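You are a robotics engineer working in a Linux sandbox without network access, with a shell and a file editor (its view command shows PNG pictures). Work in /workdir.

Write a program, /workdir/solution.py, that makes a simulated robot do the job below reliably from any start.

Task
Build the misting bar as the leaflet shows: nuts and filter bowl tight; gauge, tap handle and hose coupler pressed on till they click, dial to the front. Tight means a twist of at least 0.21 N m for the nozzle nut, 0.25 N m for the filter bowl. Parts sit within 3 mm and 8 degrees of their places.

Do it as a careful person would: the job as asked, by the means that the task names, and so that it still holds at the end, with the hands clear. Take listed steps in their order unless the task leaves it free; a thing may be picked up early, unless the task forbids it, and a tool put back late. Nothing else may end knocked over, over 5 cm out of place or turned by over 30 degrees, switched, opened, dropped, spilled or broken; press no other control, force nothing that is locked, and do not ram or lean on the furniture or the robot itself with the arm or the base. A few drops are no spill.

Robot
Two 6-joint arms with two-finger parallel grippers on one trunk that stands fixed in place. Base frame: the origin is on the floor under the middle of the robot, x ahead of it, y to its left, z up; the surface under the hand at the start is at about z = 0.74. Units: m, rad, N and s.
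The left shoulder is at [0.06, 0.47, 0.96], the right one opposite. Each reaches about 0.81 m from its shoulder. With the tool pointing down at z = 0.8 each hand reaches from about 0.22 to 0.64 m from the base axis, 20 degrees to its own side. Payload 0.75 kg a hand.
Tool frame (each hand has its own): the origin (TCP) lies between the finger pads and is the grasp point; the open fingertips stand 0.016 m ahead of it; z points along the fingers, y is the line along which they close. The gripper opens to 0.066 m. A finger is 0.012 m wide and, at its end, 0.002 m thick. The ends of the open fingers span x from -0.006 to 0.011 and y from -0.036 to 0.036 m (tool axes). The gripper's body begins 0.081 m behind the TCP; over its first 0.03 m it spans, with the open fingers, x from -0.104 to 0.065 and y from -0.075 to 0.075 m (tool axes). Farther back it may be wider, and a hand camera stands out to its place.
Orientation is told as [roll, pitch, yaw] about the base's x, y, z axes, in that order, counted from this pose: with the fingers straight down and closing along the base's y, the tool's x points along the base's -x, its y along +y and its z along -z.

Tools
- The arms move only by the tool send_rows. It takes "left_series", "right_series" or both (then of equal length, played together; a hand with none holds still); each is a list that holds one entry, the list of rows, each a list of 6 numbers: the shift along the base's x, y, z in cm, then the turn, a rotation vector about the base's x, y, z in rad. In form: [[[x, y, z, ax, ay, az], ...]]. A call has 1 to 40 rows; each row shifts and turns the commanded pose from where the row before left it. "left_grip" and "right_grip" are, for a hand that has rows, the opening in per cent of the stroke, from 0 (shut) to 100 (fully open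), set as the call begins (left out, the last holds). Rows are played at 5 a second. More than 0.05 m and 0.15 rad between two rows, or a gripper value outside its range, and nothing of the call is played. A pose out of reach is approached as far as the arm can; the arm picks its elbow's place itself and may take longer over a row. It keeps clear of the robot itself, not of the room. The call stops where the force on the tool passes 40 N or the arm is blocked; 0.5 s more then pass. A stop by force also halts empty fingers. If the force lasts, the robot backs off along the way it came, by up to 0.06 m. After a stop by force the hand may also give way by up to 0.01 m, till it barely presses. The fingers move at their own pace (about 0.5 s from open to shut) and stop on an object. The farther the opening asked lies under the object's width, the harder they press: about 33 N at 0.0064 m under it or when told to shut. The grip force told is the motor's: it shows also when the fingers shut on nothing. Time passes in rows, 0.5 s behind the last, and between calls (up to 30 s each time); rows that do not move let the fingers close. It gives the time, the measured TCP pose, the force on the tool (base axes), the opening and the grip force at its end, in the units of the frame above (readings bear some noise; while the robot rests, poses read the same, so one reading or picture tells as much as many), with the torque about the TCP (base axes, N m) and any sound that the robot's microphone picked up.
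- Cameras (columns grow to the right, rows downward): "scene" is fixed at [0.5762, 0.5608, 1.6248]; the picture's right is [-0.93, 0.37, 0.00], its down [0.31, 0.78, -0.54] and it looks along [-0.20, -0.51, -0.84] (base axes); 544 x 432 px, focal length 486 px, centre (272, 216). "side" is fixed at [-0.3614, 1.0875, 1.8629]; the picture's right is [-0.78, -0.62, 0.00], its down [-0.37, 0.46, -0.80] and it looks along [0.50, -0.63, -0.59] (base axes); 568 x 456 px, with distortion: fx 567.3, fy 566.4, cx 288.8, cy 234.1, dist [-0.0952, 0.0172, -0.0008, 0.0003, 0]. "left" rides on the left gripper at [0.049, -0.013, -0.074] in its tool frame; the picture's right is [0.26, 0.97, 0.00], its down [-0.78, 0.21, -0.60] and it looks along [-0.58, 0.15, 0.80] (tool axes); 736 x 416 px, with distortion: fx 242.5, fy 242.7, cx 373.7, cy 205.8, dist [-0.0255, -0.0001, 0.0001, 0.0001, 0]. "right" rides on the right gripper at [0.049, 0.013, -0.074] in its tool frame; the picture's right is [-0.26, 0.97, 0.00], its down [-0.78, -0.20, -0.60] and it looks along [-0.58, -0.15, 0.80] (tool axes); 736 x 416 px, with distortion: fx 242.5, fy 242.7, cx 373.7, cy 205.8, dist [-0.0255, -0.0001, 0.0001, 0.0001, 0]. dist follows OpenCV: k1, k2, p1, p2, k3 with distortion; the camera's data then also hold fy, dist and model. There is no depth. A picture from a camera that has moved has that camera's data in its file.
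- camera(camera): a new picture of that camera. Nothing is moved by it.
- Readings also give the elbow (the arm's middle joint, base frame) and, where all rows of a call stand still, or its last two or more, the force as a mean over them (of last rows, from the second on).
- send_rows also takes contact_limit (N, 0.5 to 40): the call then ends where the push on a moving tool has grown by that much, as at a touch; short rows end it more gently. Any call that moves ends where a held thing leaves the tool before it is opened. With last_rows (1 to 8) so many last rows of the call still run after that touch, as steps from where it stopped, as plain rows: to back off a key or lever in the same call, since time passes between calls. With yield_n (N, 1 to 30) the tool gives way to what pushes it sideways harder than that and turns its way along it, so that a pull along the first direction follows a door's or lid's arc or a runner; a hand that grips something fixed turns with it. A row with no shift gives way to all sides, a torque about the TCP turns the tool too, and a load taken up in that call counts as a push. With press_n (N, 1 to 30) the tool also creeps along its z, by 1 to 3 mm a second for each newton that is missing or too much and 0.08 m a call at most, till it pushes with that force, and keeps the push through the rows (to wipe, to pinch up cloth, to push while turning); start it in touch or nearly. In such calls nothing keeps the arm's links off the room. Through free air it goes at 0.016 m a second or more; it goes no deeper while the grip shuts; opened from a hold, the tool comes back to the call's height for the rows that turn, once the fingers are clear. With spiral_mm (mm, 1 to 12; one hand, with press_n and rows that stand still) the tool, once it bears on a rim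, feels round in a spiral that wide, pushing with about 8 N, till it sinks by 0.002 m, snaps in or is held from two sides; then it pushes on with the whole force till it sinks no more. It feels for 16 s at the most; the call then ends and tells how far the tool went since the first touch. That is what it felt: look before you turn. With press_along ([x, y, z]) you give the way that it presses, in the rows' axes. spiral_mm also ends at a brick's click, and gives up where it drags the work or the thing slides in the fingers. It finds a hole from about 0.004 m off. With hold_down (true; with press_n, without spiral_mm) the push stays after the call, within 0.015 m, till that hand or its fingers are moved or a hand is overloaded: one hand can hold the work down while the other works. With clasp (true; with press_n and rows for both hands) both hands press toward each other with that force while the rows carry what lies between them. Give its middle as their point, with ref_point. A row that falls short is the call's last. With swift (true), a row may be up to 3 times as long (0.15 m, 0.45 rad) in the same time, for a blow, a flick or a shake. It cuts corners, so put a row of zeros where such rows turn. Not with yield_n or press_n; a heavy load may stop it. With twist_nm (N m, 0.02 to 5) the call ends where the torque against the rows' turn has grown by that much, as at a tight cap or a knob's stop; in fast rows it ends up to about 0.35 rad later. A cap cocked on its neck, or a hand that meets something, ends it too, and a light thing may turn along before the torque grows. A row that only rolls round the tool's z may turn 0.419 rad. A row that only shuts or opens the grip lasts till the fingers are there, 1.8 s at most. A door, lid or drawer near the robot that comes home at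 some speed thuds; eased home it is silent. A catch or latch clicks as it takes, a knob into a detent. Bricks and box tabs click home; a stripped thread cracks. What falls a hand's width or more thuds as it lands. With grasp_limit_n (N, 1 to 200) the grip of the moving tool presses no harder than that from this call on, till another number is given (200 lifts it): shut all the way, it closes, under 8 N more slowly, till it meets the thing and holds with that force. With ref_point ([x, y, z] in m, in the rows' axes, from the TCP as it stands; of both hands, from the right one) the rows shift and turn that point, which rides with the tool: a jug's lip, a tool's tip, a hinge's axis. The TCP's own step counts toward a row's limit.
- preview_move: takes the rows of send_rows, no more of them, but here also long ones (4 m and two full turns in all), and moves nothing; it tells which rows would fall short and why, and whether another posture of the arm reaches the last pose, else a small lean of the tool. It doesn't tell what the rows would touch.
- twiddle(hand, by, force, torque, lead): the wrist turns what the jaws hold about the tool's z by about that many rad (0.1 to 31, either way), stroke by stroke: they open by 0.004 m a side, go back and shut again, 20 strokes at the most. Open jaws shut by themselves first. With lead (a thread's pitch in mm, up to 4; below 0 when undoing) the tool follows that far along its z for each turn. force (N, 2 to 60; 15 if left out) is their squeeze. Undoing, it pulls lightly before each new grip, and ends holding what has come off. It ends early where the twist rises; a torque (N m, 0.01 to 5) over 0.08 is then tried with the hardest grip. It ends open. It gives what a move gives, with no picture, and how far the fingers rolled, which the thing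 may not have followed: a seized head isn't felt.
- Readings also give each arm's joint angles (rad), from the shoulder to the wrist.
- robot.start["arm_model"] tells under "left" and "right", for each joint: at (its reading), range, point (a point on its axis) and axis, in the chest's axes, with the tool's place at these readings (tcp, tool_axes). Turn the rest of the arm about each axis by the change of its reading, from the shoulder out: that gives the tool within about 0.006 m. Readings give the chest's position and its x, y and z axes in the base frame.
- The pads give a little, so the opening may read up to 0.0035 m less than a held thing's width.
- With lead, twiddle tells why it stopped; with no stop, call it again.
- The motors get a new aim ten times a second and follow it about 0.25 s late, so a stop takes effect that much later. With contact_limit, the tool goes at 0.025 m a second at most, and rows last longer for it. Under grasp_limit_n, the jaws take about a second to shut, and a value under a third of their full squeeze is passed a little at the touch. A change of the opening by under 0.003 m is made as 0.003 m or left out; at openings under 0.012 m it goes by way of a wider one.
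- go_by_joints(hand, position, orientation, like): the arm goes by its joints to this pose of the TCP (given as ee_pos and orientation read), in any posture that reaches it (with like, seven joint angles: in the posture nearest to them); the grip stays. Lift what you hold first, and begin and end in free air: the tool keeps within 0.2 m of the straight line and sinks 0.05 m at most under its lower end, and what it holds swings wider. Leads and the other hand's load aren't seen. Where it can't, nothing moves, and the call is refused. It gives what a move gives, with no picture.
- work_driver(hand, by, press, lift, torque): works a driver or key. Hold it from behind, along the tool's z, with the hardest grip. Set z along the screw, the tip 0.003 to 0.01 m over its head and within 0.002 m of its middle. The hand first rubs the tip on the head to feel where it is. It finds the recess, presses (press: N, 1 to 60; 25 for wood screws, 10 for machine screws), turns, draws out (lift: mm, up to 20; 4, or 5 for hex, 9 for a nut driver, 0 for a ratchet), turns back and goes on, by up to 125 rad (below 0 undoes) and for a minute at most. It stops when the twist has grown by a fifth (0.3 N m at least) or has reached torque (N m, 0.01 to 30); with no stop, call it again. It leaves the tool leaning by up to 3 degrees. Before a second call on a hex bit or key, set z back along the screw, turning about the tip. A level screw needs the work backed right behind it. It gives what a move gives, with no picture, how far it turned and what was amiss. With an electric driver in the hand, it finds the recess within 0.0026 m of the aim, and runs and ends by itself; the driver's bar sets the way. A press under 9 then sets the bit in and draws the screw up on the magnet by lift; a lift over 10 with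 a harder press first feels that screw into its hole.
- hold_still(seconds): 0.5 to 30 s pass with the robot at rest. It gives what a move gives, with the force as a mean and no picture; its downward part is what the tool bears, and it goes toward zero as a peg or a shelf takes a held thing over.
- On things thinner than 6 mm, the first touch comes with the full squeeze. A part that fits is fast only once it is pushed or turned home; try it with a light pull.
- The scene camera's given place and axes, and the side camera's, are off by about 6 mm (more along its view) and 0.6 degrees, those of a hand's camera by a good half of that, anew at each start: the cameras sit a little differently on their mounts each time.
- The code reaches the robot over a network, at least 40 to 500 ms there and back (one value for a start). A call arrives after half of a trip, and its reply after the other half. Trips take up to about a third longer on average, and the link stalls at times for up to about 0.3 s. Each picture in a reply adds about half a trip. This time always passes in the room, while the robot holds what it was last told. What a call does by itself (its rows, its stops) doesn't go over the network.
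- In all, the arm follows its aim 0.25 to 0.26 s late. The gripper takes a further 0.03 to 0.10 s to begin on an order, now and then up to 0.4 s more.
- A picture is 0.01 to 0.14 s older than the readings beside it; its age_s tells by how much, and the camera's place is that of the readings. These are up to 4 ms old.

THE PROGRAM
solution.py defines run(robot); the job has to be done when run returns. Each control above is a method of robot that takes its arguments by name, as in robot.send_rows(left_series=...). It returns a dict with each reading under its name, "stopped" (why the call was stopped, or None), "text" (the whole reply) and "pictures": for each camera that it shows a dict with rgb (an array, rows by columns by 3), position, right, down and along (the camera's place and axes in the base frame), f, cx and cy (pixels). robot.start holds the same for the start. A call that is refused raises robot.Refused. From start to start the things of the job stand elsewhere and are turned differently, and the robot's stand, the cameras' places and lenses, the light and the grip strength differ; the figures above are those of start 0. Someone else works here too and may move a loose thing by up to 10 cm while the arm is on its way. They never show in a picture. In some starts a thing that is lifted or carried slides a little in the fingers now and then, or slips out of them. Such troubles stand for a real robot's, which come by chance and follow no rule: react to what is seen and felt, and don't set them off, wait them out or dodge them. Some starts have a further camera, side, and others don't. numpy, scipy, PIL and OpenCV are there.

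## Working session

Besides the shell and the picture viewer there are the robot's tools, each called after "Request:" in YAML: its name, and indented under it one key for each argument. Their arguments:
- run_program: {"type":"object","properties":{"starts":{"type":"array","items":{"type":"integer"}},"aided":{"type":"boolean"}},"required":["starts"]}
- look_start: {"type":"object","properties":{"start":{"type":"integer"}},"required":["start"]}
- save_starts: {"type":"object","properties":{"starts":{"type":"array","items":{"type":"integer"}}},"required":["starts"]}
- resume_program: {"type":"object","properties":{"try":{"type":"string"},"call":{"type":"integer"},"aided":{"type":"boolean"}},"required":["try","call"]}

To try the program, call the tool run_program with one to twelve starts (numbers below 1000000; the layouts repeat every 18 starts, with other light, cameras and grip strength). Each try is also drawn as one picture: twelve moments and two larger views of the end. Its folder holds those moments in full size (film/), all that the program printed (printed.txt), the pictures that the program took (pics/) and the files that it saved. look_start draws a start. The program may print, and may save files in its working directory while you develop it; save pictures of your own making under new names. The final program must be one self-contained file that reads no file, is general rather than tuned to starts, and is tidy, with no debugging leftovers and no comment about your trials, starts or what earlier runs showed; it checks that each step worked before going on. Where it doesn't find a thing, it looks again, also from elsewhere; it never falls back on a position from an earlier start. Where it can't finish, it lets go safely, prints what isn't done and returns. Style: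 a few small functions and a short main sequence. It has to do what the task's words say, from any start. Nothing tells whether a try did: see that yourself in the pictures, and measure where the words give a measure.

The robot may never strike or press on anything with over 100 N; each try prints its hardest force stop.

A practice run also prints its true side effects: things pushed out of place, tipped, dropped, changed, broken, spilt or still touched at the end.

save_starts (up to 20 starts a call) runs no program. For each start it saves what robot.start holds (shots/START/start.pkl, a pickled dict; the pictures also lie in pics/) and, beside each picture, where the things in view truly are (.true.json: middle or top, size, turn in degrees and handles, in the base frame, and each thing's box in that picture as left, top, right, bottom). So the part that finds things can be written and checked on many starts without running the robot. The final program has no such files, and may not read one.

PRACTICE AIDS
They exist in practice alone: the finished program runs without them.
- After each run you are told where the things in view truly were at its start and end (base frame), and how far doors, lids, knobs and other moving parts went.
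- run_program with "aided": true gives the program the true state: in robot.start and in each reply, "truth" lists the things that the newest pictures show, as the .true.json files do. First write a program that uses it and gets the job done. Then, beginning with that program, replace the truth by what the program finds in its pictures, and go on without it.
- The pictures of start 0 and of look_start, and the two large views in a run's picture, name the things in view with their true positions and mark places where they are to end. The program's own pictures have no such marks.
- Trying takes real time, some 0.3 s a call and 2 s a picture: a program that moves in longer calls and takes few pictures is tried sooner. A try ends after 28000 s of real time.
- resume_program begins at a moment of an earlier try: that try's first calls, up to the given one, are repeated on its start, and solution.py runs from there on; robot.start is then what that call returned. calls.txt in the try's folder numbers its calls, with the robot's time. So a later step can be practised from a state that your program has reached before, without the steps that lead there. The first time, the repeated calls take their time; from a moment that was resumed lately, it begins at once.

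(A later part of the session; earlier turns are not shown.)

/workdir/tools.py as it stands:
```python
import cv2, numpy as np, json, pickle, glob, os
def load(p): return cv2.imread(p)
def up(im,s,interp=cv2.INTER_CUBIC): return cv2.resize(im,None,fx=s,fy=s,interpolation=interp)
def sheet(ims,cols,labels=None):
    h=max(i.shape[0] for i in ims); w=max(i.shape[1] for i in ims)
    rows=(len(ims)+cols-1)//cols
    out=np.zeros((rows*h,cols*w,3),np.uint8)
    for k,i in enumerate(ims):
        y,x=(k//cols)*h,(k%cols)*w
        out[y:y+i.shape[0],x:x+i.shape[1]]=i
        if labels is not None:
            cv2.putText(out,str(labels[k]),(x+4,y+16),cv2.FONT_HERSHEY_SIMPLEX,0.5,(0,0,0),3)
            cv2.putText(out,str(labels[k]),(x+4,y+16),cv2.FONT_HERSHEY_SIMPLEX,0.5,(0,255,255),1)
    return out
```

View /workdir/tmp/a.png

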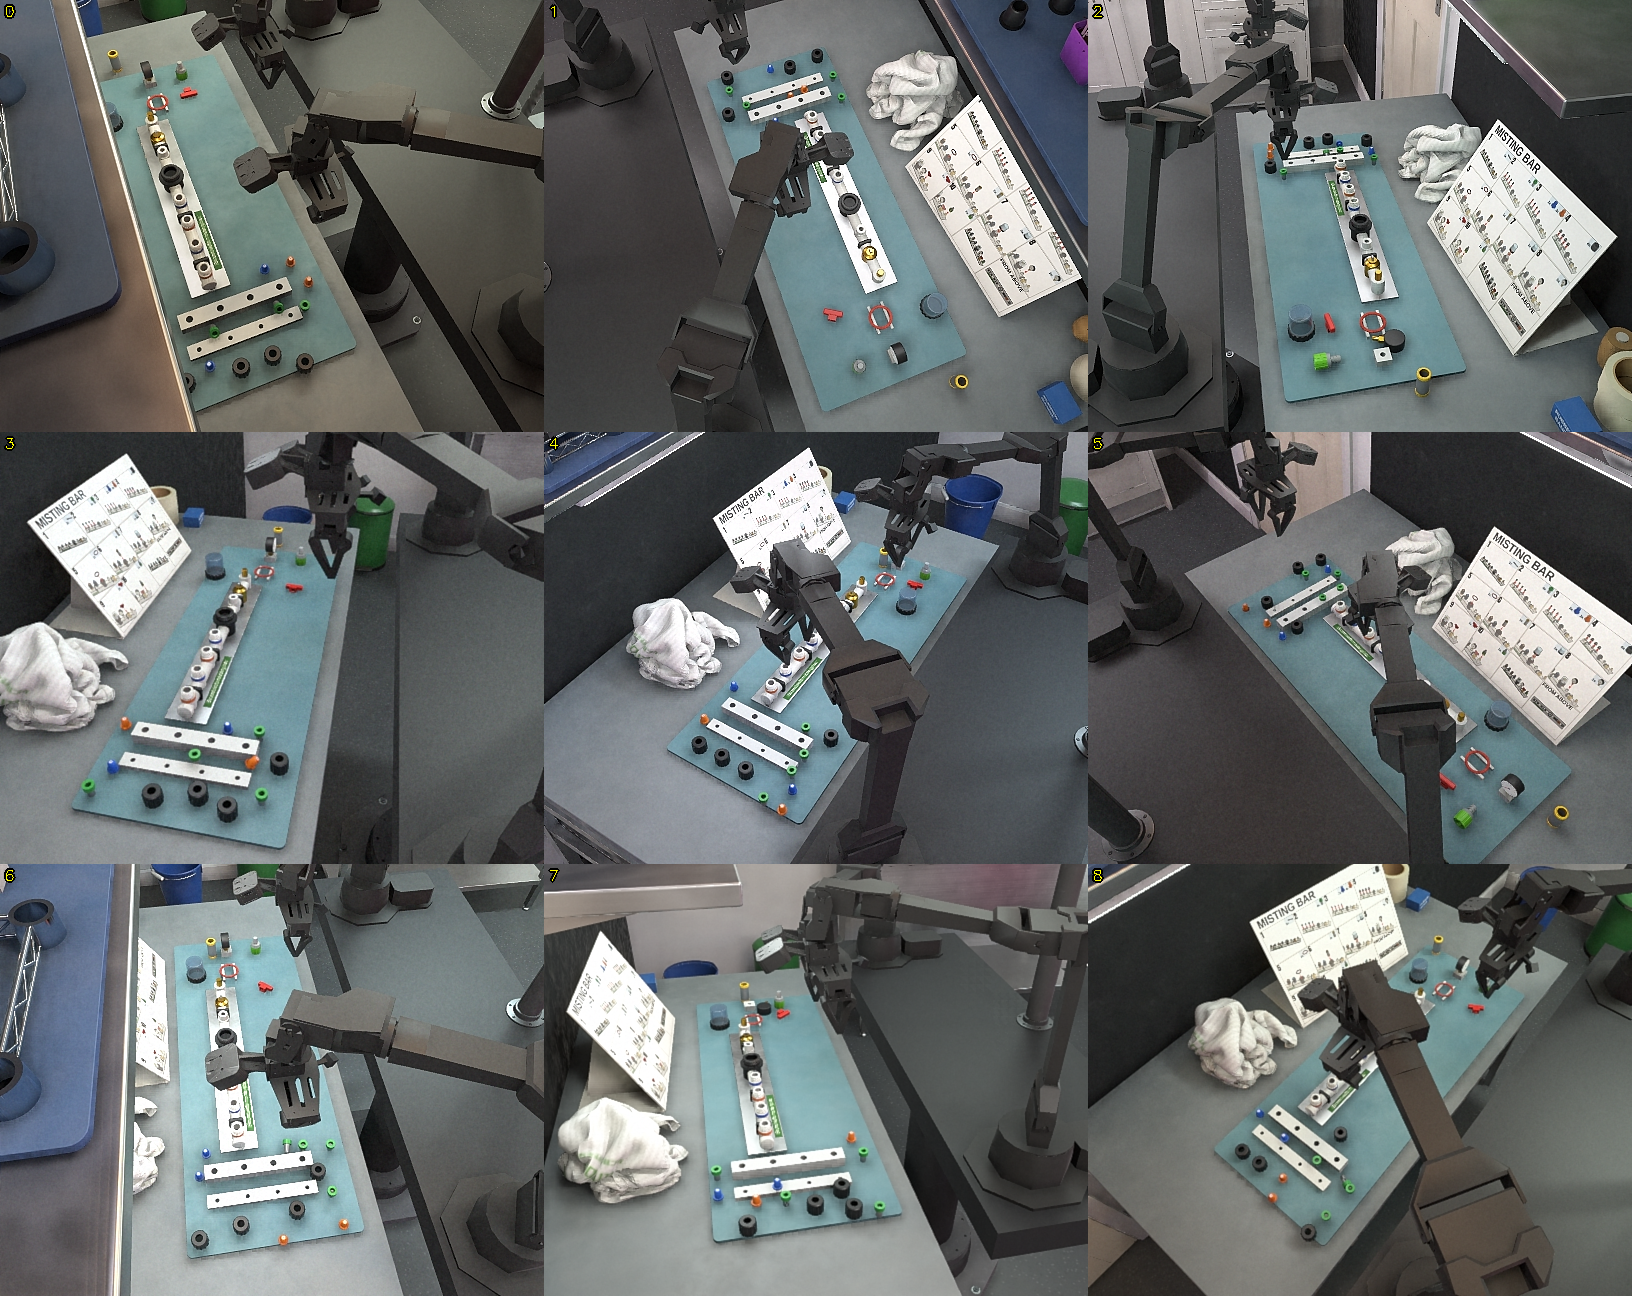

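View /workdir/tmp/b.png

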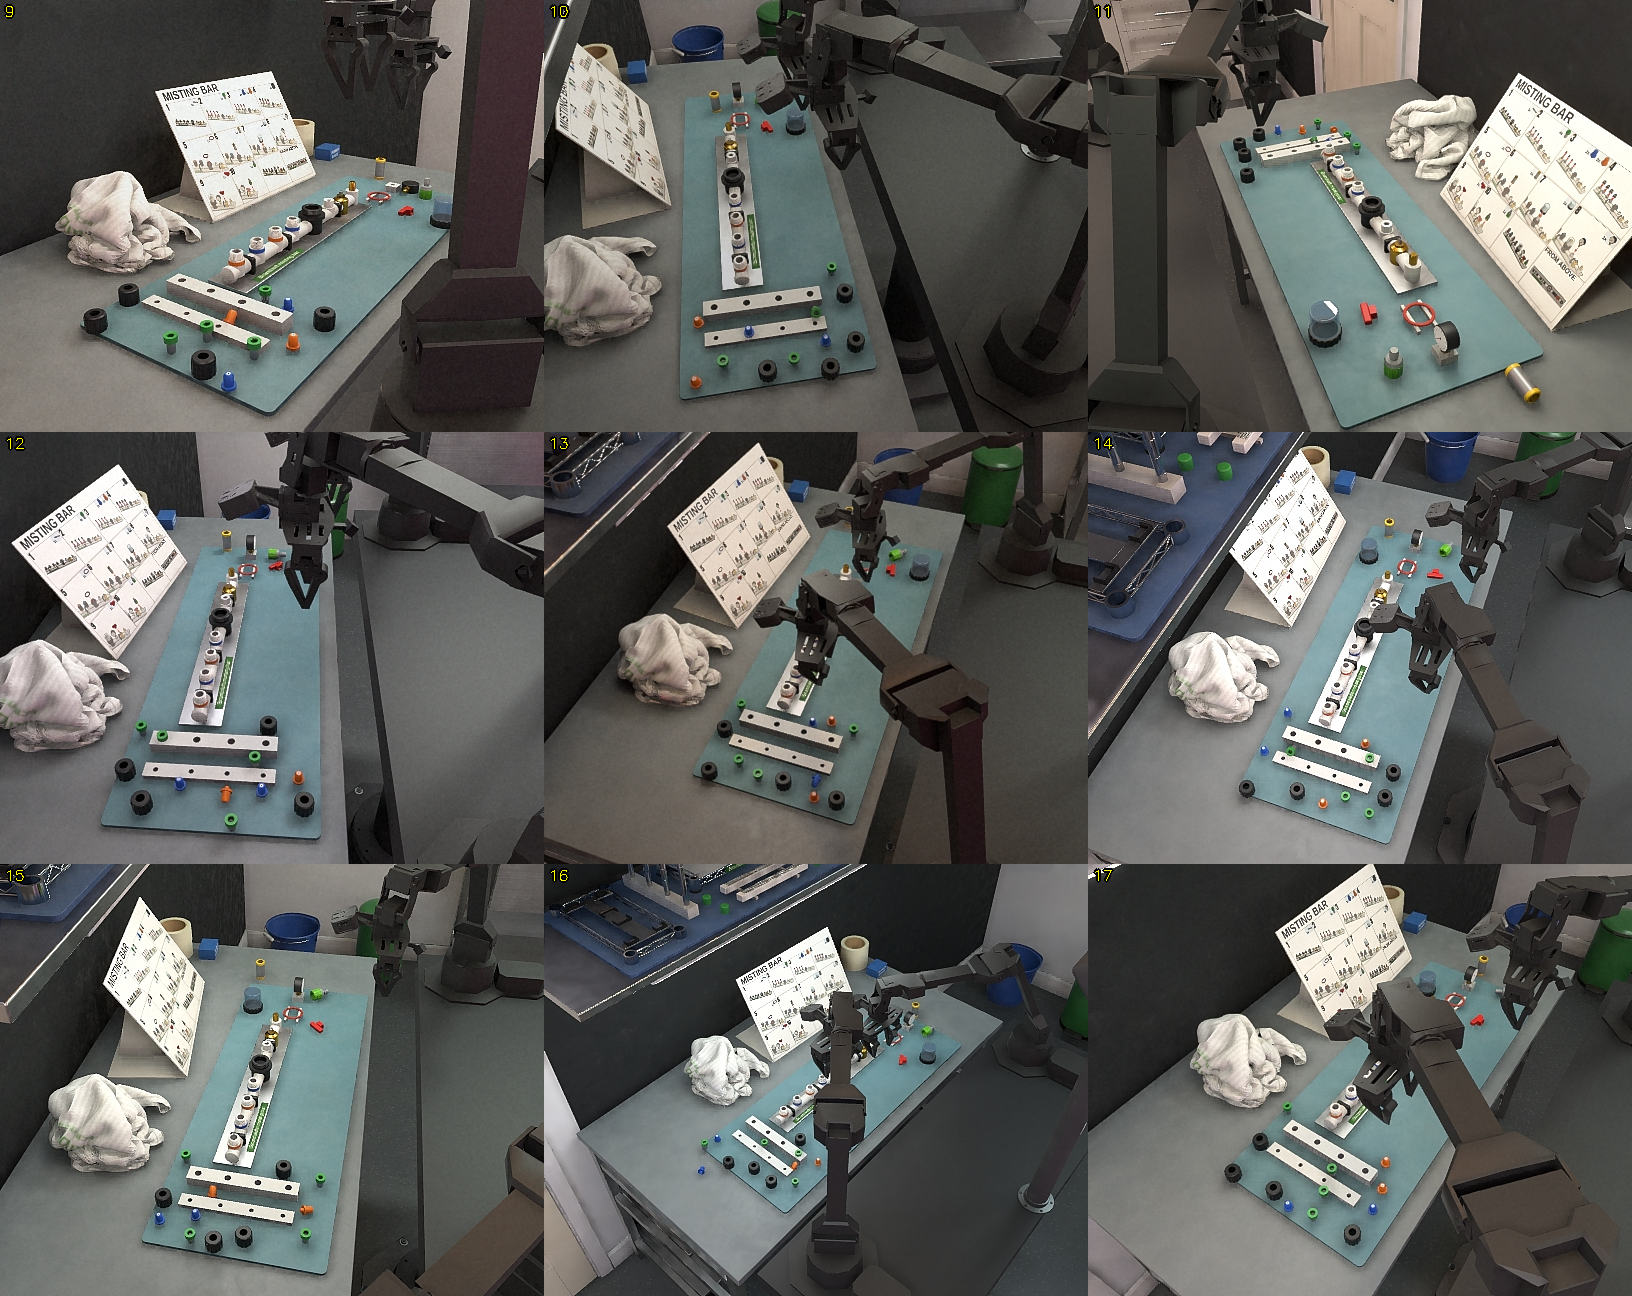

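```bash
cd /workdir; python3 -c "
import json,glob,pickle
for i in range(18):
    T={}
    for f in glob.glob(f'shots/{i}/pics/*.true.json'):
        for t in json.load(open(f))['things']:
            T[(t['name'],tuple(t['centre']))]=t
    s=pickle.load(open(f'shots/{i}/start.pkl','rb'))
    print('==',i,list(s['pictures']),s['left_ee_pos'],s['right_ee_pos'],s['chest position'])
    d={}
    for k,t in sorted(T.items()):
        d.setdefault(t['name'],[]).append('(%.3f %.3f %.3f y%d t%d)'%(*t['centre'],t['yaw'],t['tilt']))
    for k,v in d.items(): print('  ',k,' '.join(v))
"
```

```text
== 0 ['scene', 'right', 'left', 'side'] [0.3685, 0.1951, 1.0113] [0.3298, -0.1248, 1.0001] [0.0, 0.0001, 0.96]
   filter bowl (0.637 -0.355 0.776 y174 t0)
   filter screen (0.583 -0.562 0.767 y117 t0)
   misting manifold (0.545 -0.080 0.780 y-90 t0)
   misting nozzle (0.361 0.212 0.760 y-118 t0) (0.377 0.158 0.760 y-176 t0) (0.431 0.154 0.760 y-37 t0) (0.591 0.298 0.760 y14 t0)
   nozzle nut (0.432 0.356 0.761 y-164 t0) (0.480 0.322 0.761 y-90 t0) (0.540 0.322 0.761 y-90 t0) (0.638 0.312 0.761 y12 t0)
   sealing ring (0.515 -0.380 0.759 y-90 t0)
   tip strainer (0.390 0.259 0.762 y159 t0) (0.437 0.237 0.760 y154 t50) (0.565 0.238 0.761 y68 t49) (0.647 0.194 0.762 y134 t0)
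== 1 ['scene', 'right', 'left', 'side'] [0.3446, 0.2364, 1.0746] [0.3436, -0.0786, 1.0396] [0.0001, 0.0, 0.96]
   filter bowl (0.590 -0.340 0.776 y79 t0)
   filter screen (0.571 -0.504 0.767 y-98 t0)
   misting manifold (0.498 -0.022 0.780 y-90 t0)
   misting nozzle (0.411 0.230 0.760 y1 t0) (0.450 0.389 0.760 y113 t0) (0.472 0.288 0.760 y-99 t0) (0.513 0.297 0.760 y-49 t0)
   nozzle nut (0.303 0.291 0.761 y-110 t0) (0.333 0.400 0.761 y-59 t0) (0.501 0.375 0.761 y-172 t0) (0.583 0.385 0.761 y-30 t0)
   sealing ring (0.471 -0.322 0.759 y-90 t0)
   tip strainer (0.326 0.353 0.762 y107 t0) (0.354 0.294 0.762 y-147 t0) (0.594 0.234 0.762 y-72 t0) (0.597 0.305 0.762 y137 t0)
== 2 ['scene', 'right', 'left', 'side'] [0.3153, 0.159, 1.0638] [0.3412, -0.087, 1.0069] [-0.0, 0.0002, 0.96]
   filter bowl (0.324 -0.367 0.776 y178 t0)
   filter screen (0.520 -0.542 0.767 y62 t0)
   misting manifold (0.495 -0.080 0.780 y-90 t0)
   misting nozzle (0.319 0.270 0.760 y-158 t0) (0.324 0.311 0.760 y91 t0) (0.519 0.298 0.756 y173 t103) (0.600 0.232 0.760 y37 t0)
   nozzle nut (0.315 0.210 0.761 y-162 t0) (0.434 0.313 0.761 y25 t0) (0.490 0.322 0.761 y-90 t0) (0.599 0.292 0.761 y12 t0)
   sealing ring (0.465 -0.380 0.759 y-90 t0)
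   tip strainer (0.346 0.163 0.762 y-74 t0) (0.473 0.238 0.760 y67 t50) (0.512 0.241 0.762 y154 t0) (0.596 0.184 0.762 y-159 t0)
== 3 ['scene', 'right', 'left', 'side'] [0.3129, 0.1649, 1.0894] [0.3341, -0.1125, 1.0206] [0.0001, -0.0001, 0.9599]
   filter bowl (0.641 -0.303 0.776 y168 t0)
   filter screen (0.514 -0.516 0.767 y108 t0)
   misting manifold (0.545 -0.030 0.780 y-90 t0)
   misting nozzle (0.403 0.279 0.759 y-51 t43) (0.463 0.216 0.760 y15 t0) (0.626 0.333 0.760 y125 t0) (0.645 0.241 0.760 y137 t0)
   nozzle nut (0.359 0.273 0.761 y-171 t0) (0.420 0.372 0.761 y-90 t0) (0.472 0.355 0.761 y-68 t0) (0.540 0.372 0.761 y-90 t0)
   sealing ring (0.515 -0.330 0.759 y-90 t0)
   tip strainer (0.373 0.344 0.762 y-154 t0) (0.404 0.221 0.762 y38 t0) (0.497 0.293 0.762 y-52 t0) (0.640 0.382 0.762 y82 t0)
== 4 ['scene', 'right', 'left', 'side'] [0.3317, 0.2546, 1.0453] [0.2773, -0.0793, 1.0668] [-0.0001, -0.0, 0.9601]
   filter bowl (0.318 -0.261 0.776 y-177 t0)
   filter screen (0.454 -0.396 0.775 y-80 t0)
   misting manifold (0.445 -0.030 0.780 y-90 t0)
   misting nozzle (0.269 0.406 0.760 y122 t0) (0.276 0.359 0.760 y93 t0) (0.535 0.313 0.760 y-36 t0) (0.536 0.203 0.760 y-18 t0)
   nozzle nut (0.273 0.212 0.761 y58 t0) (0.380 0.372 0.761 y-90 t0) (0.440 0.372 0.761 y-90 t0) (0.500 0.372 0.761 y-90 t0)
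   sealing ring (0.415 -0.330 0.759 y-90 t0)
   tip strainer (0.296 0.283 0.762 y-10 t0) (0.296 0.330 0.762 y-10 t0) (0.310 0.409 0.762 y147 t0) (0.329 0.223 0.762 y79 t0)
== 5 ['scene', 'right', 'left', 'side'] [0.3133, 0.2764, 1.1021] [0.3518, -0.0193, 0.9706] [-0.0001, 0.0, 0.96]
   filter bowl (0.527 -0.237 0.776 y-84 t0)
   filter screen (0.446 -0.460 0.767 y-138 t0)
   misting manifold (0.445 0.020 0.780 y-90 t0)
   misting nozzle (0.264 0.417 0.760 y94 t0) (0.279 0.334 0.760 y-73 t0) (0.286 0.272 0.760 y85 t0) (0.527 0.399 0.760 y-139 t0)
   nozzle nut (0.319 0.396 0.761 y129 t0) (0.332 0.272 0.761 y127 t0) (0.463 0.457 0.761 y60 t0) (0.535 0.444 0.761 y-72 t0)
   sealing ring (0.415 -0.280 0.759 y-90 t0)
   tip strainer (0.440 0.305 0.765 y-90 t0) (0.460 0.413 0.762 y178 t0) (0.500 0.305 0.765 y-90 t0) (0.531 0.357 0.762 y106 t0)
== 6 ['scene', 'right', 'left', 'side'] [0.4073, 0.2827, 1.0452] [0.3362, -0.1046, 1.0335] [-0.0001, -0.0001, 0.96]
   filter bowl (0.555 -0.330 0.776 y-90 t0)
   filter screen (0.505 -0.410 0.775 y175 t0)
   misting manifold (0.495 -0.030 0.780 y-90 t0)
   misting nozzle (0.315 0.394 0.760 y-162 t0) (0.434 0.405 0.760 y-99 t0) (0.565 0.209 0.760 y175 t0) (0.582 0.257 0.760 y30 t0)
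   nozzle nut (0.343 0.284 0.761 y-81 t0) (0.399 0.355 0.761 y14 t0) (0.509 0.368 0.761 y-158 t0) (0.588 0.383 0.761 y60 t0)
   sealing ring (0.465 -0.330 0.759 y-90 t0)
   tip strainer (0.306 0.233 0.762 y100 t0) (0.325 0.332 0.762 y145 t0) (0.363 0.225 0.762 y171 t0) (0.395 0.218 0.756 y-45 t80)
== 7 ['scene', 'right', 'left', 'side'] [0.3796, 0.313, 1.0844] [0.3514, -0.0229, 0.9705] [-0.0001, 0.0001, 0.9599]
   filter bowl (0.555 -0.280 0.776 y-90 t0)
   filter screen (0.473 -0.414 0.775 y-78 t0)
   misting manifold (0.495 0.020 0.780 y-90 t0)
   misting nozzle (0.321 0.253 0.760 y-92 t0) (0.490 0.362 0.764 y-90 t0) (0.533 0.391 0.760 y-148 t0) (0.600 0.364 0.760 y-5 t0)
   nozzle nut (0.364 0.444 0.761 y-5 t0) (0.374 0.391 0.761 y56 t0) (0.430 0.422 0.761 y-90 t0) (0.554 0.447 0.761 y77 t0)
   sealing ring (0.465 -0.280 0.759 y-90 t0)
   tip strainer (0.312 0.314 0.762 y-33 t0) (0.321 0.458 0.762 y46 t0) (0.480 0.401 0.762 y-153 t0) (0.599 0.311 0.762 y-69 t0)
== 8 ['scene', 'right', 'left', 'side'] [0.3479, 0.2872, 1.0844] [0.2846, -0.0457, 1.061] [-0.0, -0.0001, 0.9601]
   filter bowl (0.555 -0.230 0.776 y-90 t0)
   filter screen (0.573 -0.353 0.775 y-91 t0)
   misting manifold (0.495 0.070 0.780 y-90 t0)
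   misting nozzle (0.425 0.504 0.760 y-97 t0) (0.437 0.459 0.760 y144 t0) (0.501 0.388 0.760 y144 t0) (0.590 0.380 0.760 y-4 t0)
   nozzle nut (0.315 0.509 0.761 y109 t0) (0.405 0.301 0.761 y1 t0) (0.499 0.468 0.761 y-148 t0) (0.550 0.472 0.761 y-90 t0)
   sealing ring (0.465 -0.230 0.759 y-90 t0)
   tip strainer (0.305 0.387 0.762 y101 t0) (0.308 0.462 0.762 y58 t0) (0.328 0.378 0.756 y70 t80) (0.402 0.385 0.762 y-56 t0)
== 9 ['scene', 'right', 'left', 'side'] [0.3081, 0.1738, 1.0917] [0.3359, -0.1071, 1.0334] [0.0, -0.0001, 0.96]
   filter bowl (0.293 -0.270 0.776 y143 t0)
   filter screen (0.542 -0.514 0.767 y-149 t0)
   misting manifold (0.495 -0.030 0.780 y-90 t0)
   misting nozzle (0.319 0.290 0.760 y-62 t0) (0.340 0.404 0.760 y32 t0) (0.375 0.214 0.760 y-175 t0) (0.426 0.288 0.759 y146 t43)
   nozzle nut (0.312 0.215 0.761 y33 t0) (0.387 0.395 0.761 y136 t0) (0.580 0.404 0.761 y-156 t0) (0.597 0.325 0.761 y-111 t0)
   sealing ring (0.465 -0.330 0.759 y-90 t0)
   tip strainer (0.352 0.334 0.762 y8 t0) (0.418 0.211 0.762 y-122 t0) (0.429 0.338 0.762 y107 t0) (0.451 0.386 0.762 y41 t0)
== 10 ['scene', 'right', 'left', 'side'] [0.314, 0.1634, 1.0427] [0.3368, -0.1021, 0.9724] [-0.0001, -0.0001, 0.96]
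   filter bowl (0.322 -0.276 0.776 y-108 t0)
   filter screen (0.527 -0.396 0.775 y-62 t0)
   misting manifold (0.495 -0.030 0.780 y-90 t0)
   misting nozzle (0.357 0.350 0.760 y-164 t0) (0.490 0.312 0.764 y111 t0) (0.581 0.276 0.760 y-131 t0) (0.586 0.389 0.760 y152 t0)
   nozzle nut (0.303 0.259 0.761 y-106 t0) (0.305 0.362 0.761 y-13 t0) (0.359 0.404 0.761 y-171 t0) (0.465 0.390 0.761 y54 t0)
   sealing ring (0.465 -0.330 0.759 y-90 t0)
   tip strainer (0.318 0.202 0.762 y168 t0) (0.365 0.288 0.761 y123 t48) (0.418 0.380 0.762 y-166 t0) (0.538 0.365 0.762 y-70 t0)
== 11 ['scene', 'right', 'left', 'side'] [0.3634, 0.3073, 1.0868] [0.2854, -0.0429, 1.0605] [-0.0, 0.0, 0.9601]
   filter bowl (0.310 -0.254 0.776 y138 t0)
   filter screen (0.544 -0.455 0.753 y180 t90)
   misting manifold (0.495 0.020 0.780 y-90 t0)
   misting nozzle (0.427 0.443 0.760 y175 t0) (0.486 0.419 0.760 y135 t0) (0.532 0.338 0.759 y-97 t43) (0.565 0.396 0.756 y0 t103)
   nozzle nut (0.302 0.253 0.761 y77 t0) (0.317 0.346 0.761 y8 t0) (0.318 0.405 0.761 y96 t0) (0.375 0.436 0.761 y-176 t0)
   sealing ring (0.465 -0.280 0.759 y-90 t0)
   tip strainer (0.494 0.337 0.760 y172 t51) (0.533 0.429 0.762 y-46 t0) (0.578 0.266 0.762 y79 t0) (0.579 0.331 0.762 y108 t0)
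== 12 ['scene', 'right', 'left', 'side'] [0.314, 0.1628, 1.0649] [0.2753, -0.0861, 1.0813] [0.0001, 0.0001, 0.9601]
   filter bowl (0.323 -0.432 0.776 y-41 t0)
   filter screen (0.538 -0.504 0.775 y43 t0)
   misting manifold (0.495 -0.080 0.780 y-90 t0)
   misting nozzle (0.312 0.264 0.760 y38 t0) (0.370 0.291 0.760 y-63 t0) (0.426 0.300 0.756 y-169 t103) (0.503 0.288 0.760 y99 t0)
   nozzle nut (0.302 0.312 0.761 y-159 t0) (0.369 0.159 0.761 y-103 t0) (0.555 0.326 0.761 y-59 t0) (0.599 0.268 0.761 y35 t0)
   sealing ring (0.465 -0.380 0.759 y-90 t0)
   tip strainer (0.386 0.237 0.762 y-1 t0) (0.410 0.353 0.762 y176 t0) (0.550 0.205 0.765 y-90 t0) (0.594 0.183 0.762 y-65 t0)
== 13 ['scene', 'right', 'left', 'side'] [0.3885, 0.1505, 0.9722] [0.3839, -0.1614, 0.9722] [-0.0001, 0.0, 0.96]
   filter bowl (0.305 -0.440 0.776 y180 t0)
   filter screen (0.558 -0.616 0.767 y118 t0)
   misting manifold (0.484 -0.126 0.780 y-90 t0)
   misting nozzle (0.351 0.289 0.760 y-4 t0) (0.360 0.252 0.756 y55 t103) (0.375 0.108 0.760 y-116 t0) (0.412 0.125 0.760 y-2 t0)
   nozzle nut (0.308 0.282 0.761 y-11 t0) (0.419 0.276 0.761 y-90 t0) (0.566 0.303 0.761 y66 t0) (0.581 0.200 0.761 y169 t0)
   sealing ring (0.453 -0.426 0.759 y-90 t0)
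   tip strainer (0.323 0.120 0.762 y56 t0) (0.469 0.283 0.762 y-112 t0) (0.518 0.265 0.762 y-85 t0) (0.571 0.135 0.762 y81 t0)
== 14 ['scene', 'right', 'left', 'side'] [0.3287, 0.1297, 1.048] [0.3152, -0.1601, 1.0403] [-0.0002, 0.0, 0.9601]
   filter bowl (0.629 -0.387 0.776 y-91 t0)
   filter screen (0.605 -0.493 0.775 y-21 t0)
   misting manifold (0.545 -0.080 0.780 y-90 t0)
   misting nozzle (0.443 0.168 0.760 y-6 t0) (0.480 0.328 0.760 y-26 t0) (0.637 0.154 0.760 y-133 t0) (0.646 0.260 0.760 y145 t0)
   nozzle nut (0.362 0.274 0.761 y-18 t0) (0.363 0.214 0.761 y125 t0) (0.540 0.322 0.761 y-90 t0) (0.642 0.353 0.761 y20 t0)
   sealing ring (0.515 -0.380 0.759 y-90 t0)
   tip strainer (0.381 0.320 0.762 y-106 t0) (0.420 0.205 0.765 y-90 t0) (0.439 0.303 0.762 y39 t0) (0.589 0.237 0.760 y-145 t51)
== 15 ['scene', 'right', 'left', 'side'] [0.2959, 0.7446, 1.0044] [0.2776, -0.0772, 1.0625] [0.0001, -0.0, 0.9601]
   filter bowl (0.609 -0.383 0.776 y172 t0)
   filter screen (0.621 -0.557 0.767 y-91 t0)
   misting manifold (0.536 -0.067 0.780 y-92 t0)
   misting nozzle (0.380 0.258 0.756 y-73 t103) (0.563 0.250 0.759 y160 t43) (0.582 0.306 0.760 y26 t0) (0.645 0.325 0.760 y-43 t0)
   nozzle nut (0.437 0.171 0.761 y156 t0) (0.484 0.337 0.761 y-92 t0) (0.534 0.356 0.761 y28 t0) (0.652 0.279 0.761 y83 t0)
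   sealing ring (0.497 -0.366 0.759 y-92 t0)
   tip strainer (0.362 0.191 0.762 y144 t0) (0.374 0.320 0.762 y64 t0) (0.577 0.355 0.762 y180 t0) (0.637 0.175 0.762 y70 t0)
== 16 ['scene', 'right', 'left', 'side'] [0.3109, 0.1691, 1.0923] [0.3458, -0.0661, 0.971] [0.0001, 0.0, 0.96]
   filter bowl (0.325 -0.328 0.776 y-178 t0)
   filter screen (0.491 -0.493 0.767 y-140 t0)
   misting manifold (0.495 -0.030 0.780 y-90 t0)
   misting nozzle (0.315 0.234 0.760 y170 t0) (0.355 0.288 0.759 y4 t43) (0.546 0.464 0.748 y48 t103) (0.590 0.364 0.760 y158 t0)
   nozzle nut (0.367 0.368 0.761 y126 t0) (0.406 0.208 0.761 y-125 t0) (0.435 0.367 0.761 y73 t0) (0.502 0.401 0.761 y67 t0)
   sealing ring (0.465 -0.330 0.759 y-90 t0)
   tip strainer (0.313 0.330 0.762 y67 t0) (0.370 0.255 0.765 y-90 t0) (0.470 0.290 0.762 y-178 t0) (0.598 0.404 0.762 y35 t0)
== 17 ['scene', 'right', 'left', 'side'] [0.3705, 0.1906, 1.0166] [0.2808, -0.0651, 1.0568] [0.0001, -0.0002, 0.96]
   filter bowl (0.605 -0.380 0.776 y-90 t0)
   filter screen (0.517 -0.556 0.767 y141 t0)
   misting manifold (0.545 -0.080 0.780 y-90 t0)
   misting nozzle (0.366 0.260 0.760 y118 t0) (0.374 0.214 0.760 y159 t0) (0.400 0.160 0.760 y79 t0) (0.502 0.345 0.760 y80 t0)
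   nozzle nut (0.369 0.323 0.761 y42 t0) (0.545 0.336 0.761 y-81 t0) (0.638 0.353 0.761 y-171 t0) (0.643 0.267 0.761 y-100 t0)
   sealing ring (0.515 -0.380 0.759 y-90 t0)
   tip strainer (0.450 0.335 0.762 y-149 t0) (0.461 0.287 0.762 y-1 t0) (0.477 0.239 0.762 y178 t0) (0.650 0.170 0.762 y18 t0)
```

```bash
cd /workdir; cat > solution.py <<'E'
import numpy as np, os, sys, time, pickle
from scipy.spatial.transform import Rotation as Rot
R0=np.diag([-1.,1,-1])
def ori(rpy): return Rot.from_euler('xyz',rpy).as_matrix()@R0
def run(robot):
    print(os.getcwd(), sys.version, os.listdir('.'), os.cpu_count())
    print([m for m in dir(robot) if not m.startswith('_')])
    st=robot.start
    cmd={h:[np.array(st[h+'_ee_pos']),ori(st[h+'_orientation'])] for h in('left','right')}
    def move(h,p,rpy=(0,0,0),**k):
        p=np.array(p,float);R=ori(rpy)
        d=p-cmd[h][0]; w=Rot.from_matrix(R@cmd[h][1].T).as_rotvec()
        n=max(1,int(np.ceil(max(np.linalg.norm(d)/0.03,np.linalg.norm(w)/0.12))))
        rows=[list(d/n*100)+list(w/n)]*n
        r=robot.send_rows(**{h+'_series':[rows]},**k)
        cmd[h]=[p,R]
        print(h,p,rpy,'->',r[h+'_ee_pos'],r[h+'_orientation'],r[h+'_contact_force'],r['stopped'],list(r['pictures']),r['clock'])
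        return r
    r=move('left',[0.35,0.35,1.0])
    print(r['text']); print(r.keys())
    for p,rpy in [([0.5,-0.08,1.0],(0,-0.4,0.25)),([0.6,-0.08,0.98],(0,-0.4,0.25)),([0.65,-0.15,0.97],(0,-0.5,0.25)),([0.65,0.0,0.97],(0,-0.5,0.25)),([0.64,-0.15,0.90],(0,-0.6,0.25)),([0.64,0.0,0.90],(0,-0.6,0.25)),([0.64,-0.08,0.90],(0,-0.6,0.25)),([0.5,-0.08,1.0],(0,0,0))]:
        move('right',p,rpy)
        r=robot.camera(camera='right')
    print(r['text']); print(r.keys())
    for p in [[0.45,0.0,0.9],[0.47,-0.1,0.88],[0.47,-0.2,0.88],[0.47,-0.3,0.88],[0.45,-0.42,0.88],[0.45,-0.5,0.88]]:
        move('right',p)
        r=robot.camera(camera='right')
    for p in [[0.45,0.25,0.95],[0.45,0.25,0.86],[0.40,0.2,0.84]]:
        move('left',p)
        r=robot.camera(camera='left')
E
```

```text
(no output)
```

Request:
run_program:
  starts: [0]

```text
start 0: the program ran to its end; ended at 36 s after 35 calls; force stops 0; side effects: none; picture: runs/002_start0/film.png
truly, at the start (base frame, m): misting manifold middle [0.545, -0.08, 0.78], turned -90.0 degrees; tip strainer middle [0.39, 0.259, 0.762], turned 159.0 degrees; misting nozzle middle [0.377, 0.158, 0.76], turned -176.0 degrees; tip strainer middle [0.437, 0.237, 0.76], turned 154.0 degrees; misting nozzle middle [0.431, 0.154, 0.76], turned -37.0 degrees; tip strainer middle [0.565, 0.238, 0.761], turned 68.0 degrees; misting nozzle middle [0.361, 0.212, 0.76], turned -118.0 degrees; tip strainer middle [0.647, 0.194, 0.762], turned 134.0 degrees; misting nozzle middle [0.591, 0.298, 0.76], turned 14.0 degrees; sealing ring middle [0.515, -0.38, 0.759], turned -90.0 degrees; filter screen middle [0.583, -0.562, 0.767], turned 117.0 degrees; nozzle nut middle [0.432, 0.356, 0.761], turned -164.0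 degrees; nozzle nut middle [0.48, 0.322, 0.761], turned -90.0 degrees; nozzle nut middle [0.54, 0.322, 0.761], turned -90.0 degrees; nozzle nut middle [0.638, 0.312, 0.761], turned 12.0 degrees; filter bowl middle [0.637, -0.355, 0.776], turned 174.0 degrees
truly, at the end (base frame, m): misting manifold middle [0.545, -0.08, 0.78], turned -90.0 degrees; tip strainer middle [0.39, 0.259, 0.762], turned 159.0 degrees; misting nozzle middle [0.377, 0.158, 0.76], turned -176.0 degrees; tip strainer middle [0.437, 0.237, 0.76], turned 154.0 degrees; misting nozzle middle [0.431, 0.154, 0.76], turned -37.0 degrees; tip strainer middle [0.565, 0.238, 0.761], turned 68.0 degrees; misting nozzle middle [0.361, 0.212, 0.76], turned -118.0 degrees; tip strainer middle [0.647, 0.194, 0.762], turned 134.0 degrees; misting nozzle middle [0.591, 0.298, 0.76], turned 14.0 degrees; sealing ring middle [0.515, -0.38, 0.759], turned -90.0 degrees; filter screen middle [0.583, -0.562, 0.767], turned 117.0 degrees; nozzle nut middle [0.432, 0.356, 0.761], turned -164.0 degrees; nozzle nut middle [0.48, 0.322, 0.761], turned -90.0 degrees; nozzle nut middle [0.54, 0.322, 0.761], turned -90.0 degrees; nozzle nut middle [0.638, 0.312, 0.761], turned 12.0 degrees; filter bowl middle [0.637, -0.355, 0.776], turned 174.0 degrees
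.0, 1.0]]
dict_keys(['stopped', 'text', 'clock', 'left_ee_pos', 'left_orientation', 'left_contact_force', 'left_ft_torque', 'left_grip_width', 'left_grip_force', 'left_joint angles', 'left_elbow', 'right_ee_pos', 'right_orientation', 'right_contact_force', 'right_ft_torque', 'right_grip_width', 'right_grip_force', 'right_joint angles', 'right_elbow', "left joints allow a turn about the tool's z of", 'chest position', 'chest axes', 'pictures'])
right [ 0.5  -0.08  1.  ] (0, -0.4, 0.25) -> [0.496, -0.08, 0.9974] [0.0, -0.382, 0.255] [-3.7, -3.3, -1.1] None [] 3.8
right [ 0.6  -0.08  0.98] (0, -0.4, 0.25) -> [0.565, -0.0811, 0.9841] [0.004, -0.396, 0.251] [-4.5, -3.6, -1.0] None [] 5.7
right [ 0.65 -0.15  0.97] (0, -0.5, 0.25) -> [0.6156, -0.1525, 0.957] [0.0, -0.466, 0.255] [6.1, 3.6, 0.4] None [] 7.6
right [0.65 0.   0.97] (0, -0.5, 0.25) -> [0.6111, -0.0996, 0.972] [0.009, -0.489, 0.263] [-2.6, -0.9, 0.5] None [] 9.2
right [ 0.64 -0.15  0.9 ] (0, -0.6, 0.25) -> [0.6023, -0.254, 0.891] [0.009, -0.571, 0.253] [5.4, 1.4, -0.9] None [] 11.6
right [0.64 0.   0.9 ] (0, -0.6, 0.25) -> [0.5995, -0.1026, 0.9009] [0.011, -0.59, 0.259] [-4.6, -3.2, 0.9] None [] 14.0
right [ 0.64 -0.08  0.9 ] (0, -0.6, 0.25) -> [0.6024, -0.184, 0.8893] [0.002, -0.573, 0.253] [4.6, 3.0, -0.4] None [] 15.7
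right [ 0.5  -0.08  1.  ] (0, 0, 0) -> [0.4641, -0.183, 0.993] [-0.012, 0.021, 0.003] [-0.4, 0.0, -2.3] None [] 18.1
taken
dict_keys(['stopped', 'text', 'taken', 'pictures'])
right [0.45 0.   0.9 ] (0, 0, 0) -> [0.4135, -0.1016, 0.9106] [0.009, -0.003, 0.004] [0.2, 0.0, 1.4] None [] 20.2
right [ 0.47 -0.1   0.88] (0, 0, 0) -> [0.432, -0.2026, 0.8785] [-0.008, 0.017, -0.004] [3.9, 1.8, -0.5] None [] 22.3
right [ 0.47 -0.2   0.88] (0, 0, 0) -> [0.432, -0.3026, 0.8816] [0.0, 0.017, 0.0] [3.6, 2.3, -0.4] None [] 24.3
right [ 0.47 -0.3   0.88] (0, 0, 0) -> [0.4318, -0.4024, 0.8831] [0.007, 0.017, 0.0] [4.1, 0.5, -1.6] None [] 26.2
right [ 0.45 -0.42  0.88] (0, 0, 0) -> [0.4126, -0.521, 0.8837] [0.016, 0.017, 0.0] [2.9, -0.3, -0.7] None [] 28.4
right [ 0.45 -0.5   0.88] (0, 0, 0) -> [0.4089, -0.5998, 0.8871] [0.017, 0.005, 0.0] [-2.6, 1.7, 0.0] None [] 30.1
left [0.45 0.25 0.95] (0, 0, 0) -> [0.4468, 0.2521, 0.951] [-0.005, 0.0, 0.0] [-2.9, 2.4, -1.2] None [] 32.4
left [0.45 0.25 0.86] (0, 0, 0) -> [0.4506, 0.2499, 0.8662] [-0.009, -0.007, 0.002] [-0.5, -0.1, 2.0] None [] 34.1
left [0.4  0.2  0.84] (0, 0, 0) -> [0.4003, 0.1994, 0.8445] [-0.007, -0.009, -0.002] [0.7, -0.3, 1.4] None [] 35.8
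```

```bash
cd /workdir; ls runs/002_start0 runs/002_start0/pics runs/002_start0/film; head -40 runs/002_start0/printed.txt | cut -c1-400; head -12 runs/002_start0/calls.txt | cut -c1-300
```

```text
runs/002_start0:
calls.txt
film
film.png
pics
printed.txt
solution.py

runs/002_start0/film:
00_0s.png
01_6s.png
02_6s.png
03_12s.png
04_18s.png
05_18s.png
06_24s.png
07_24s.png
08_30s.png
09_36s.png
10_36s.png
11_36s.png

runs/002_start0/pics:
000_left.json
000_left.png
000_right.json
000_right.png
000_scene.json
000_scene.png
000_side.json
000_side.png
003_right.json
003_right.png
006_right.json
006_right.png
008_right.json
008_right.png
010_right.json
010_right.png
013_right.json
013_right.png
015_right.json
015_right.png
017_right.json
017_right.png
020_right.json
020_right.png
022_right.json
022_right.png
024_right.json
024_right.png
027_right.json
027_right.png
029_right.json
029_right.png
031_right.json
031_right.png
034_right.json
034_right.png
036_left.json
036_left.png
038_left.json
038_left.png
041_left.json
041_left.png
/workdir/runs/002_start0 3.13.15 (main, Aug  5 2026, 12:25:43) [GCC 15.3.0] ['.link', 'solution.py', 'printed.txt', 'pics'] 2
['Refused', 'start']
left [0.35 0.35 1.  ] (0, 0, 0) -> [0.3519, 0.3483, 1.0011] [0.0, 0.009, 0.0] [2.0, -1.7, 1.1] None [] 1.9
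clock: 1.9
left_ee_pos: [0.3519, 0.3483, 1.0011]
left_orientation: [0.0, 0.009, 0.0]
left_contact_force: [2.0, -1.7, 1.1]
left_ft_torque: [0.05, 0.05, -0.01]
left_grip_width: 0.066
left_grip_force: 0.0
left_joint angles: [0.394, -0.115, 0.0, 1.901, 0.003, 1.365, 0.393]
left_elbow: [0.083, 0.4599, 1.2649]
right_ee_pos: [0.3299, -0.125, 1.0001]
right_orientation: [-0.014, 0.009, 0.004]
right_contact_force: [0.3, 0.0, 0.3]
right_ft_torque: [0.04, 0.05, -0.04]
right_grip_width: 0.066
right_grip_force: 0.0
right_joint angles: [0.908, 0.29, 0.0, 1.382, 0.0, 1.485, 0.902]
right_elbow: [0.1481, -0.357, 1.2299]
left joints allow a turn about the tool's z of: [3.316, -2.618]
chest position: [0.0, 0.0001, 0.96]
chest axes: [[1.0, 0.0, 0.0], [0.0, 1.0, 0.0], [0.0, 0.0, 1.0]]
dict_keys(['stopped', 'text', 'clock', 'left_ee_pos', 'left_orientation', 'left_contact_force', 'left_ft_torque', 'left_grip_width', 'left_grip_force', 'left_joint angles', 'left_elbow', 'right_ee_pos', 'right_orientation', 'right_contact_force', 'right_ft_torque', 'right_grip_width', 'right_grip_force', 'right_joint angles', 'right_elbow', "left joints allow a turn about the tool's z of", 'chest 
right [ 0.5  -0.08  1.  ] (0, -0.4, 0.25) -> [0.496, -0.08, 0.9974] [0.0, -0.382, 0.255] [-3.7, -3.3, -1.1] None [] 3.8
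right [ 0.6  -0.08  0.98] (0, -0.4, 0.25) -> [0.565, -0.0811, 0.9841] [0.004, -0.396, 0.251] [-4.5, -3.6, -1.0] None [] 5.7
right [ 0.65 -0.15  0.97] (0, -0.5, 0.25) -> [0.6156, -0.1525, 0.957] [0.0, -0.466, 0.255] [6.1, 3.6, 0.4] None [] 7.6
right [0.65 0.   0.97] (0, -0.5, 0.25) -> [0.6111, -0.0996, 0.972] [0.009, -0.489, 0.263] [-2.6, -0.9, 0.5] None [] 9.2
right [ 0.64 -0.15  0.9 ] (0, -0.6, 0.25) -> [0.6023, -0.254, 0.891] [0.009, -0.571, 0.253] [5.4, 1.4, -0.9] None [] 11.6
right [0.64 0.   0.9 ] (0, -0.6, 0.25) -> [0.5995, -0.1026, 0.9009] [0.011, -0.59, 0.259] [-4.6, -3.2, 0.9] None [] 14.0
right [ 0.64 -0.08  0.9 ] (0, -0.6, 0.25) -> [0.6024, -0.184, 0.8893] [0.002, -0.573, 0.253] [4.6, 3.0, -0.4] None [] 15.7
right [ 0.5  -0.08  1.  ] (0, 0, 0) -> [0.4641, -0.183, 0.993] [-0.012, 0.021, 0.003] [-0.4, 0.0, -2.3] None [] 18.1
taken
dict_keys(['stopped', 'text', 'taken', 'pictures'])
right [0.45 0.   0.9 ] (0, 0, 0) -> [0.4135, -0.1016, 0.9106] [0.009, -0.003, 0.004] [0.2, 0.0, 1.4] None [] 20.2
right [ 0.47 -0.1   0.88] (0, 0, 0) -> [0.432, -0.2026, 0.8785] [-0.008, 0.017, -0.004] [3.9, 1.8, -0.5] None [] 22.3
right [ 0.47 -0.2   0.88] (0, 0, 0) -> [0.432, -0.3026, 0.8816] [0.0, 0.017, 0.0] [3.6, 2.3, -0.4] None [] 24.3
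right [ 0.47 -0.3   0.88] (0, 0, 0) -> [0.4318, -0.4024, 0.8831] [0.007, 0.017, 0.0] [4.1, 0.5, -1.6] None [] 26.2
right [ 0.45 -0.42  0.88] (0, 0, 0) -> [0.4126, -0.521, 0.8837] [0.016, 0.017, 0.0] [2.9, -0.3, -0.7] None [] 28.4
right [ 0.45 -0.5   0.88] (0, 0, 0) -> [0.4089, -0.5998, 0.8871] [0.017, 0.005, 0.0] [-2.6, 1.7, 0.0] None [] 30.1
1 1.9 s send_rows
2 3.8 s send_rows
3 4.1 s camera
4 5.7 s send_rows
5 6.0 s camera
6 7.6 s send_rows
7 7.8 s camera
8 9.2 s send_rows
9 9.4 s camera
10 11.6 s send_rows
11 11.9 s camera
12 14.0 s send_rows
```

```bash
cd /workdir; python3 -c "
from tools import *
fs=sorted(glob.glob('runs/002_start0/pics/0[0-1]*_right.png'))[1:]
ims=[cv2.rotate(load(f),cv2.ROTATE_180) for f in fs]
cv2.imwrite('tmp/a.png',sheet(ims,2,[f[-13:] for f in fs]))
"
```

```text
(no output)
```

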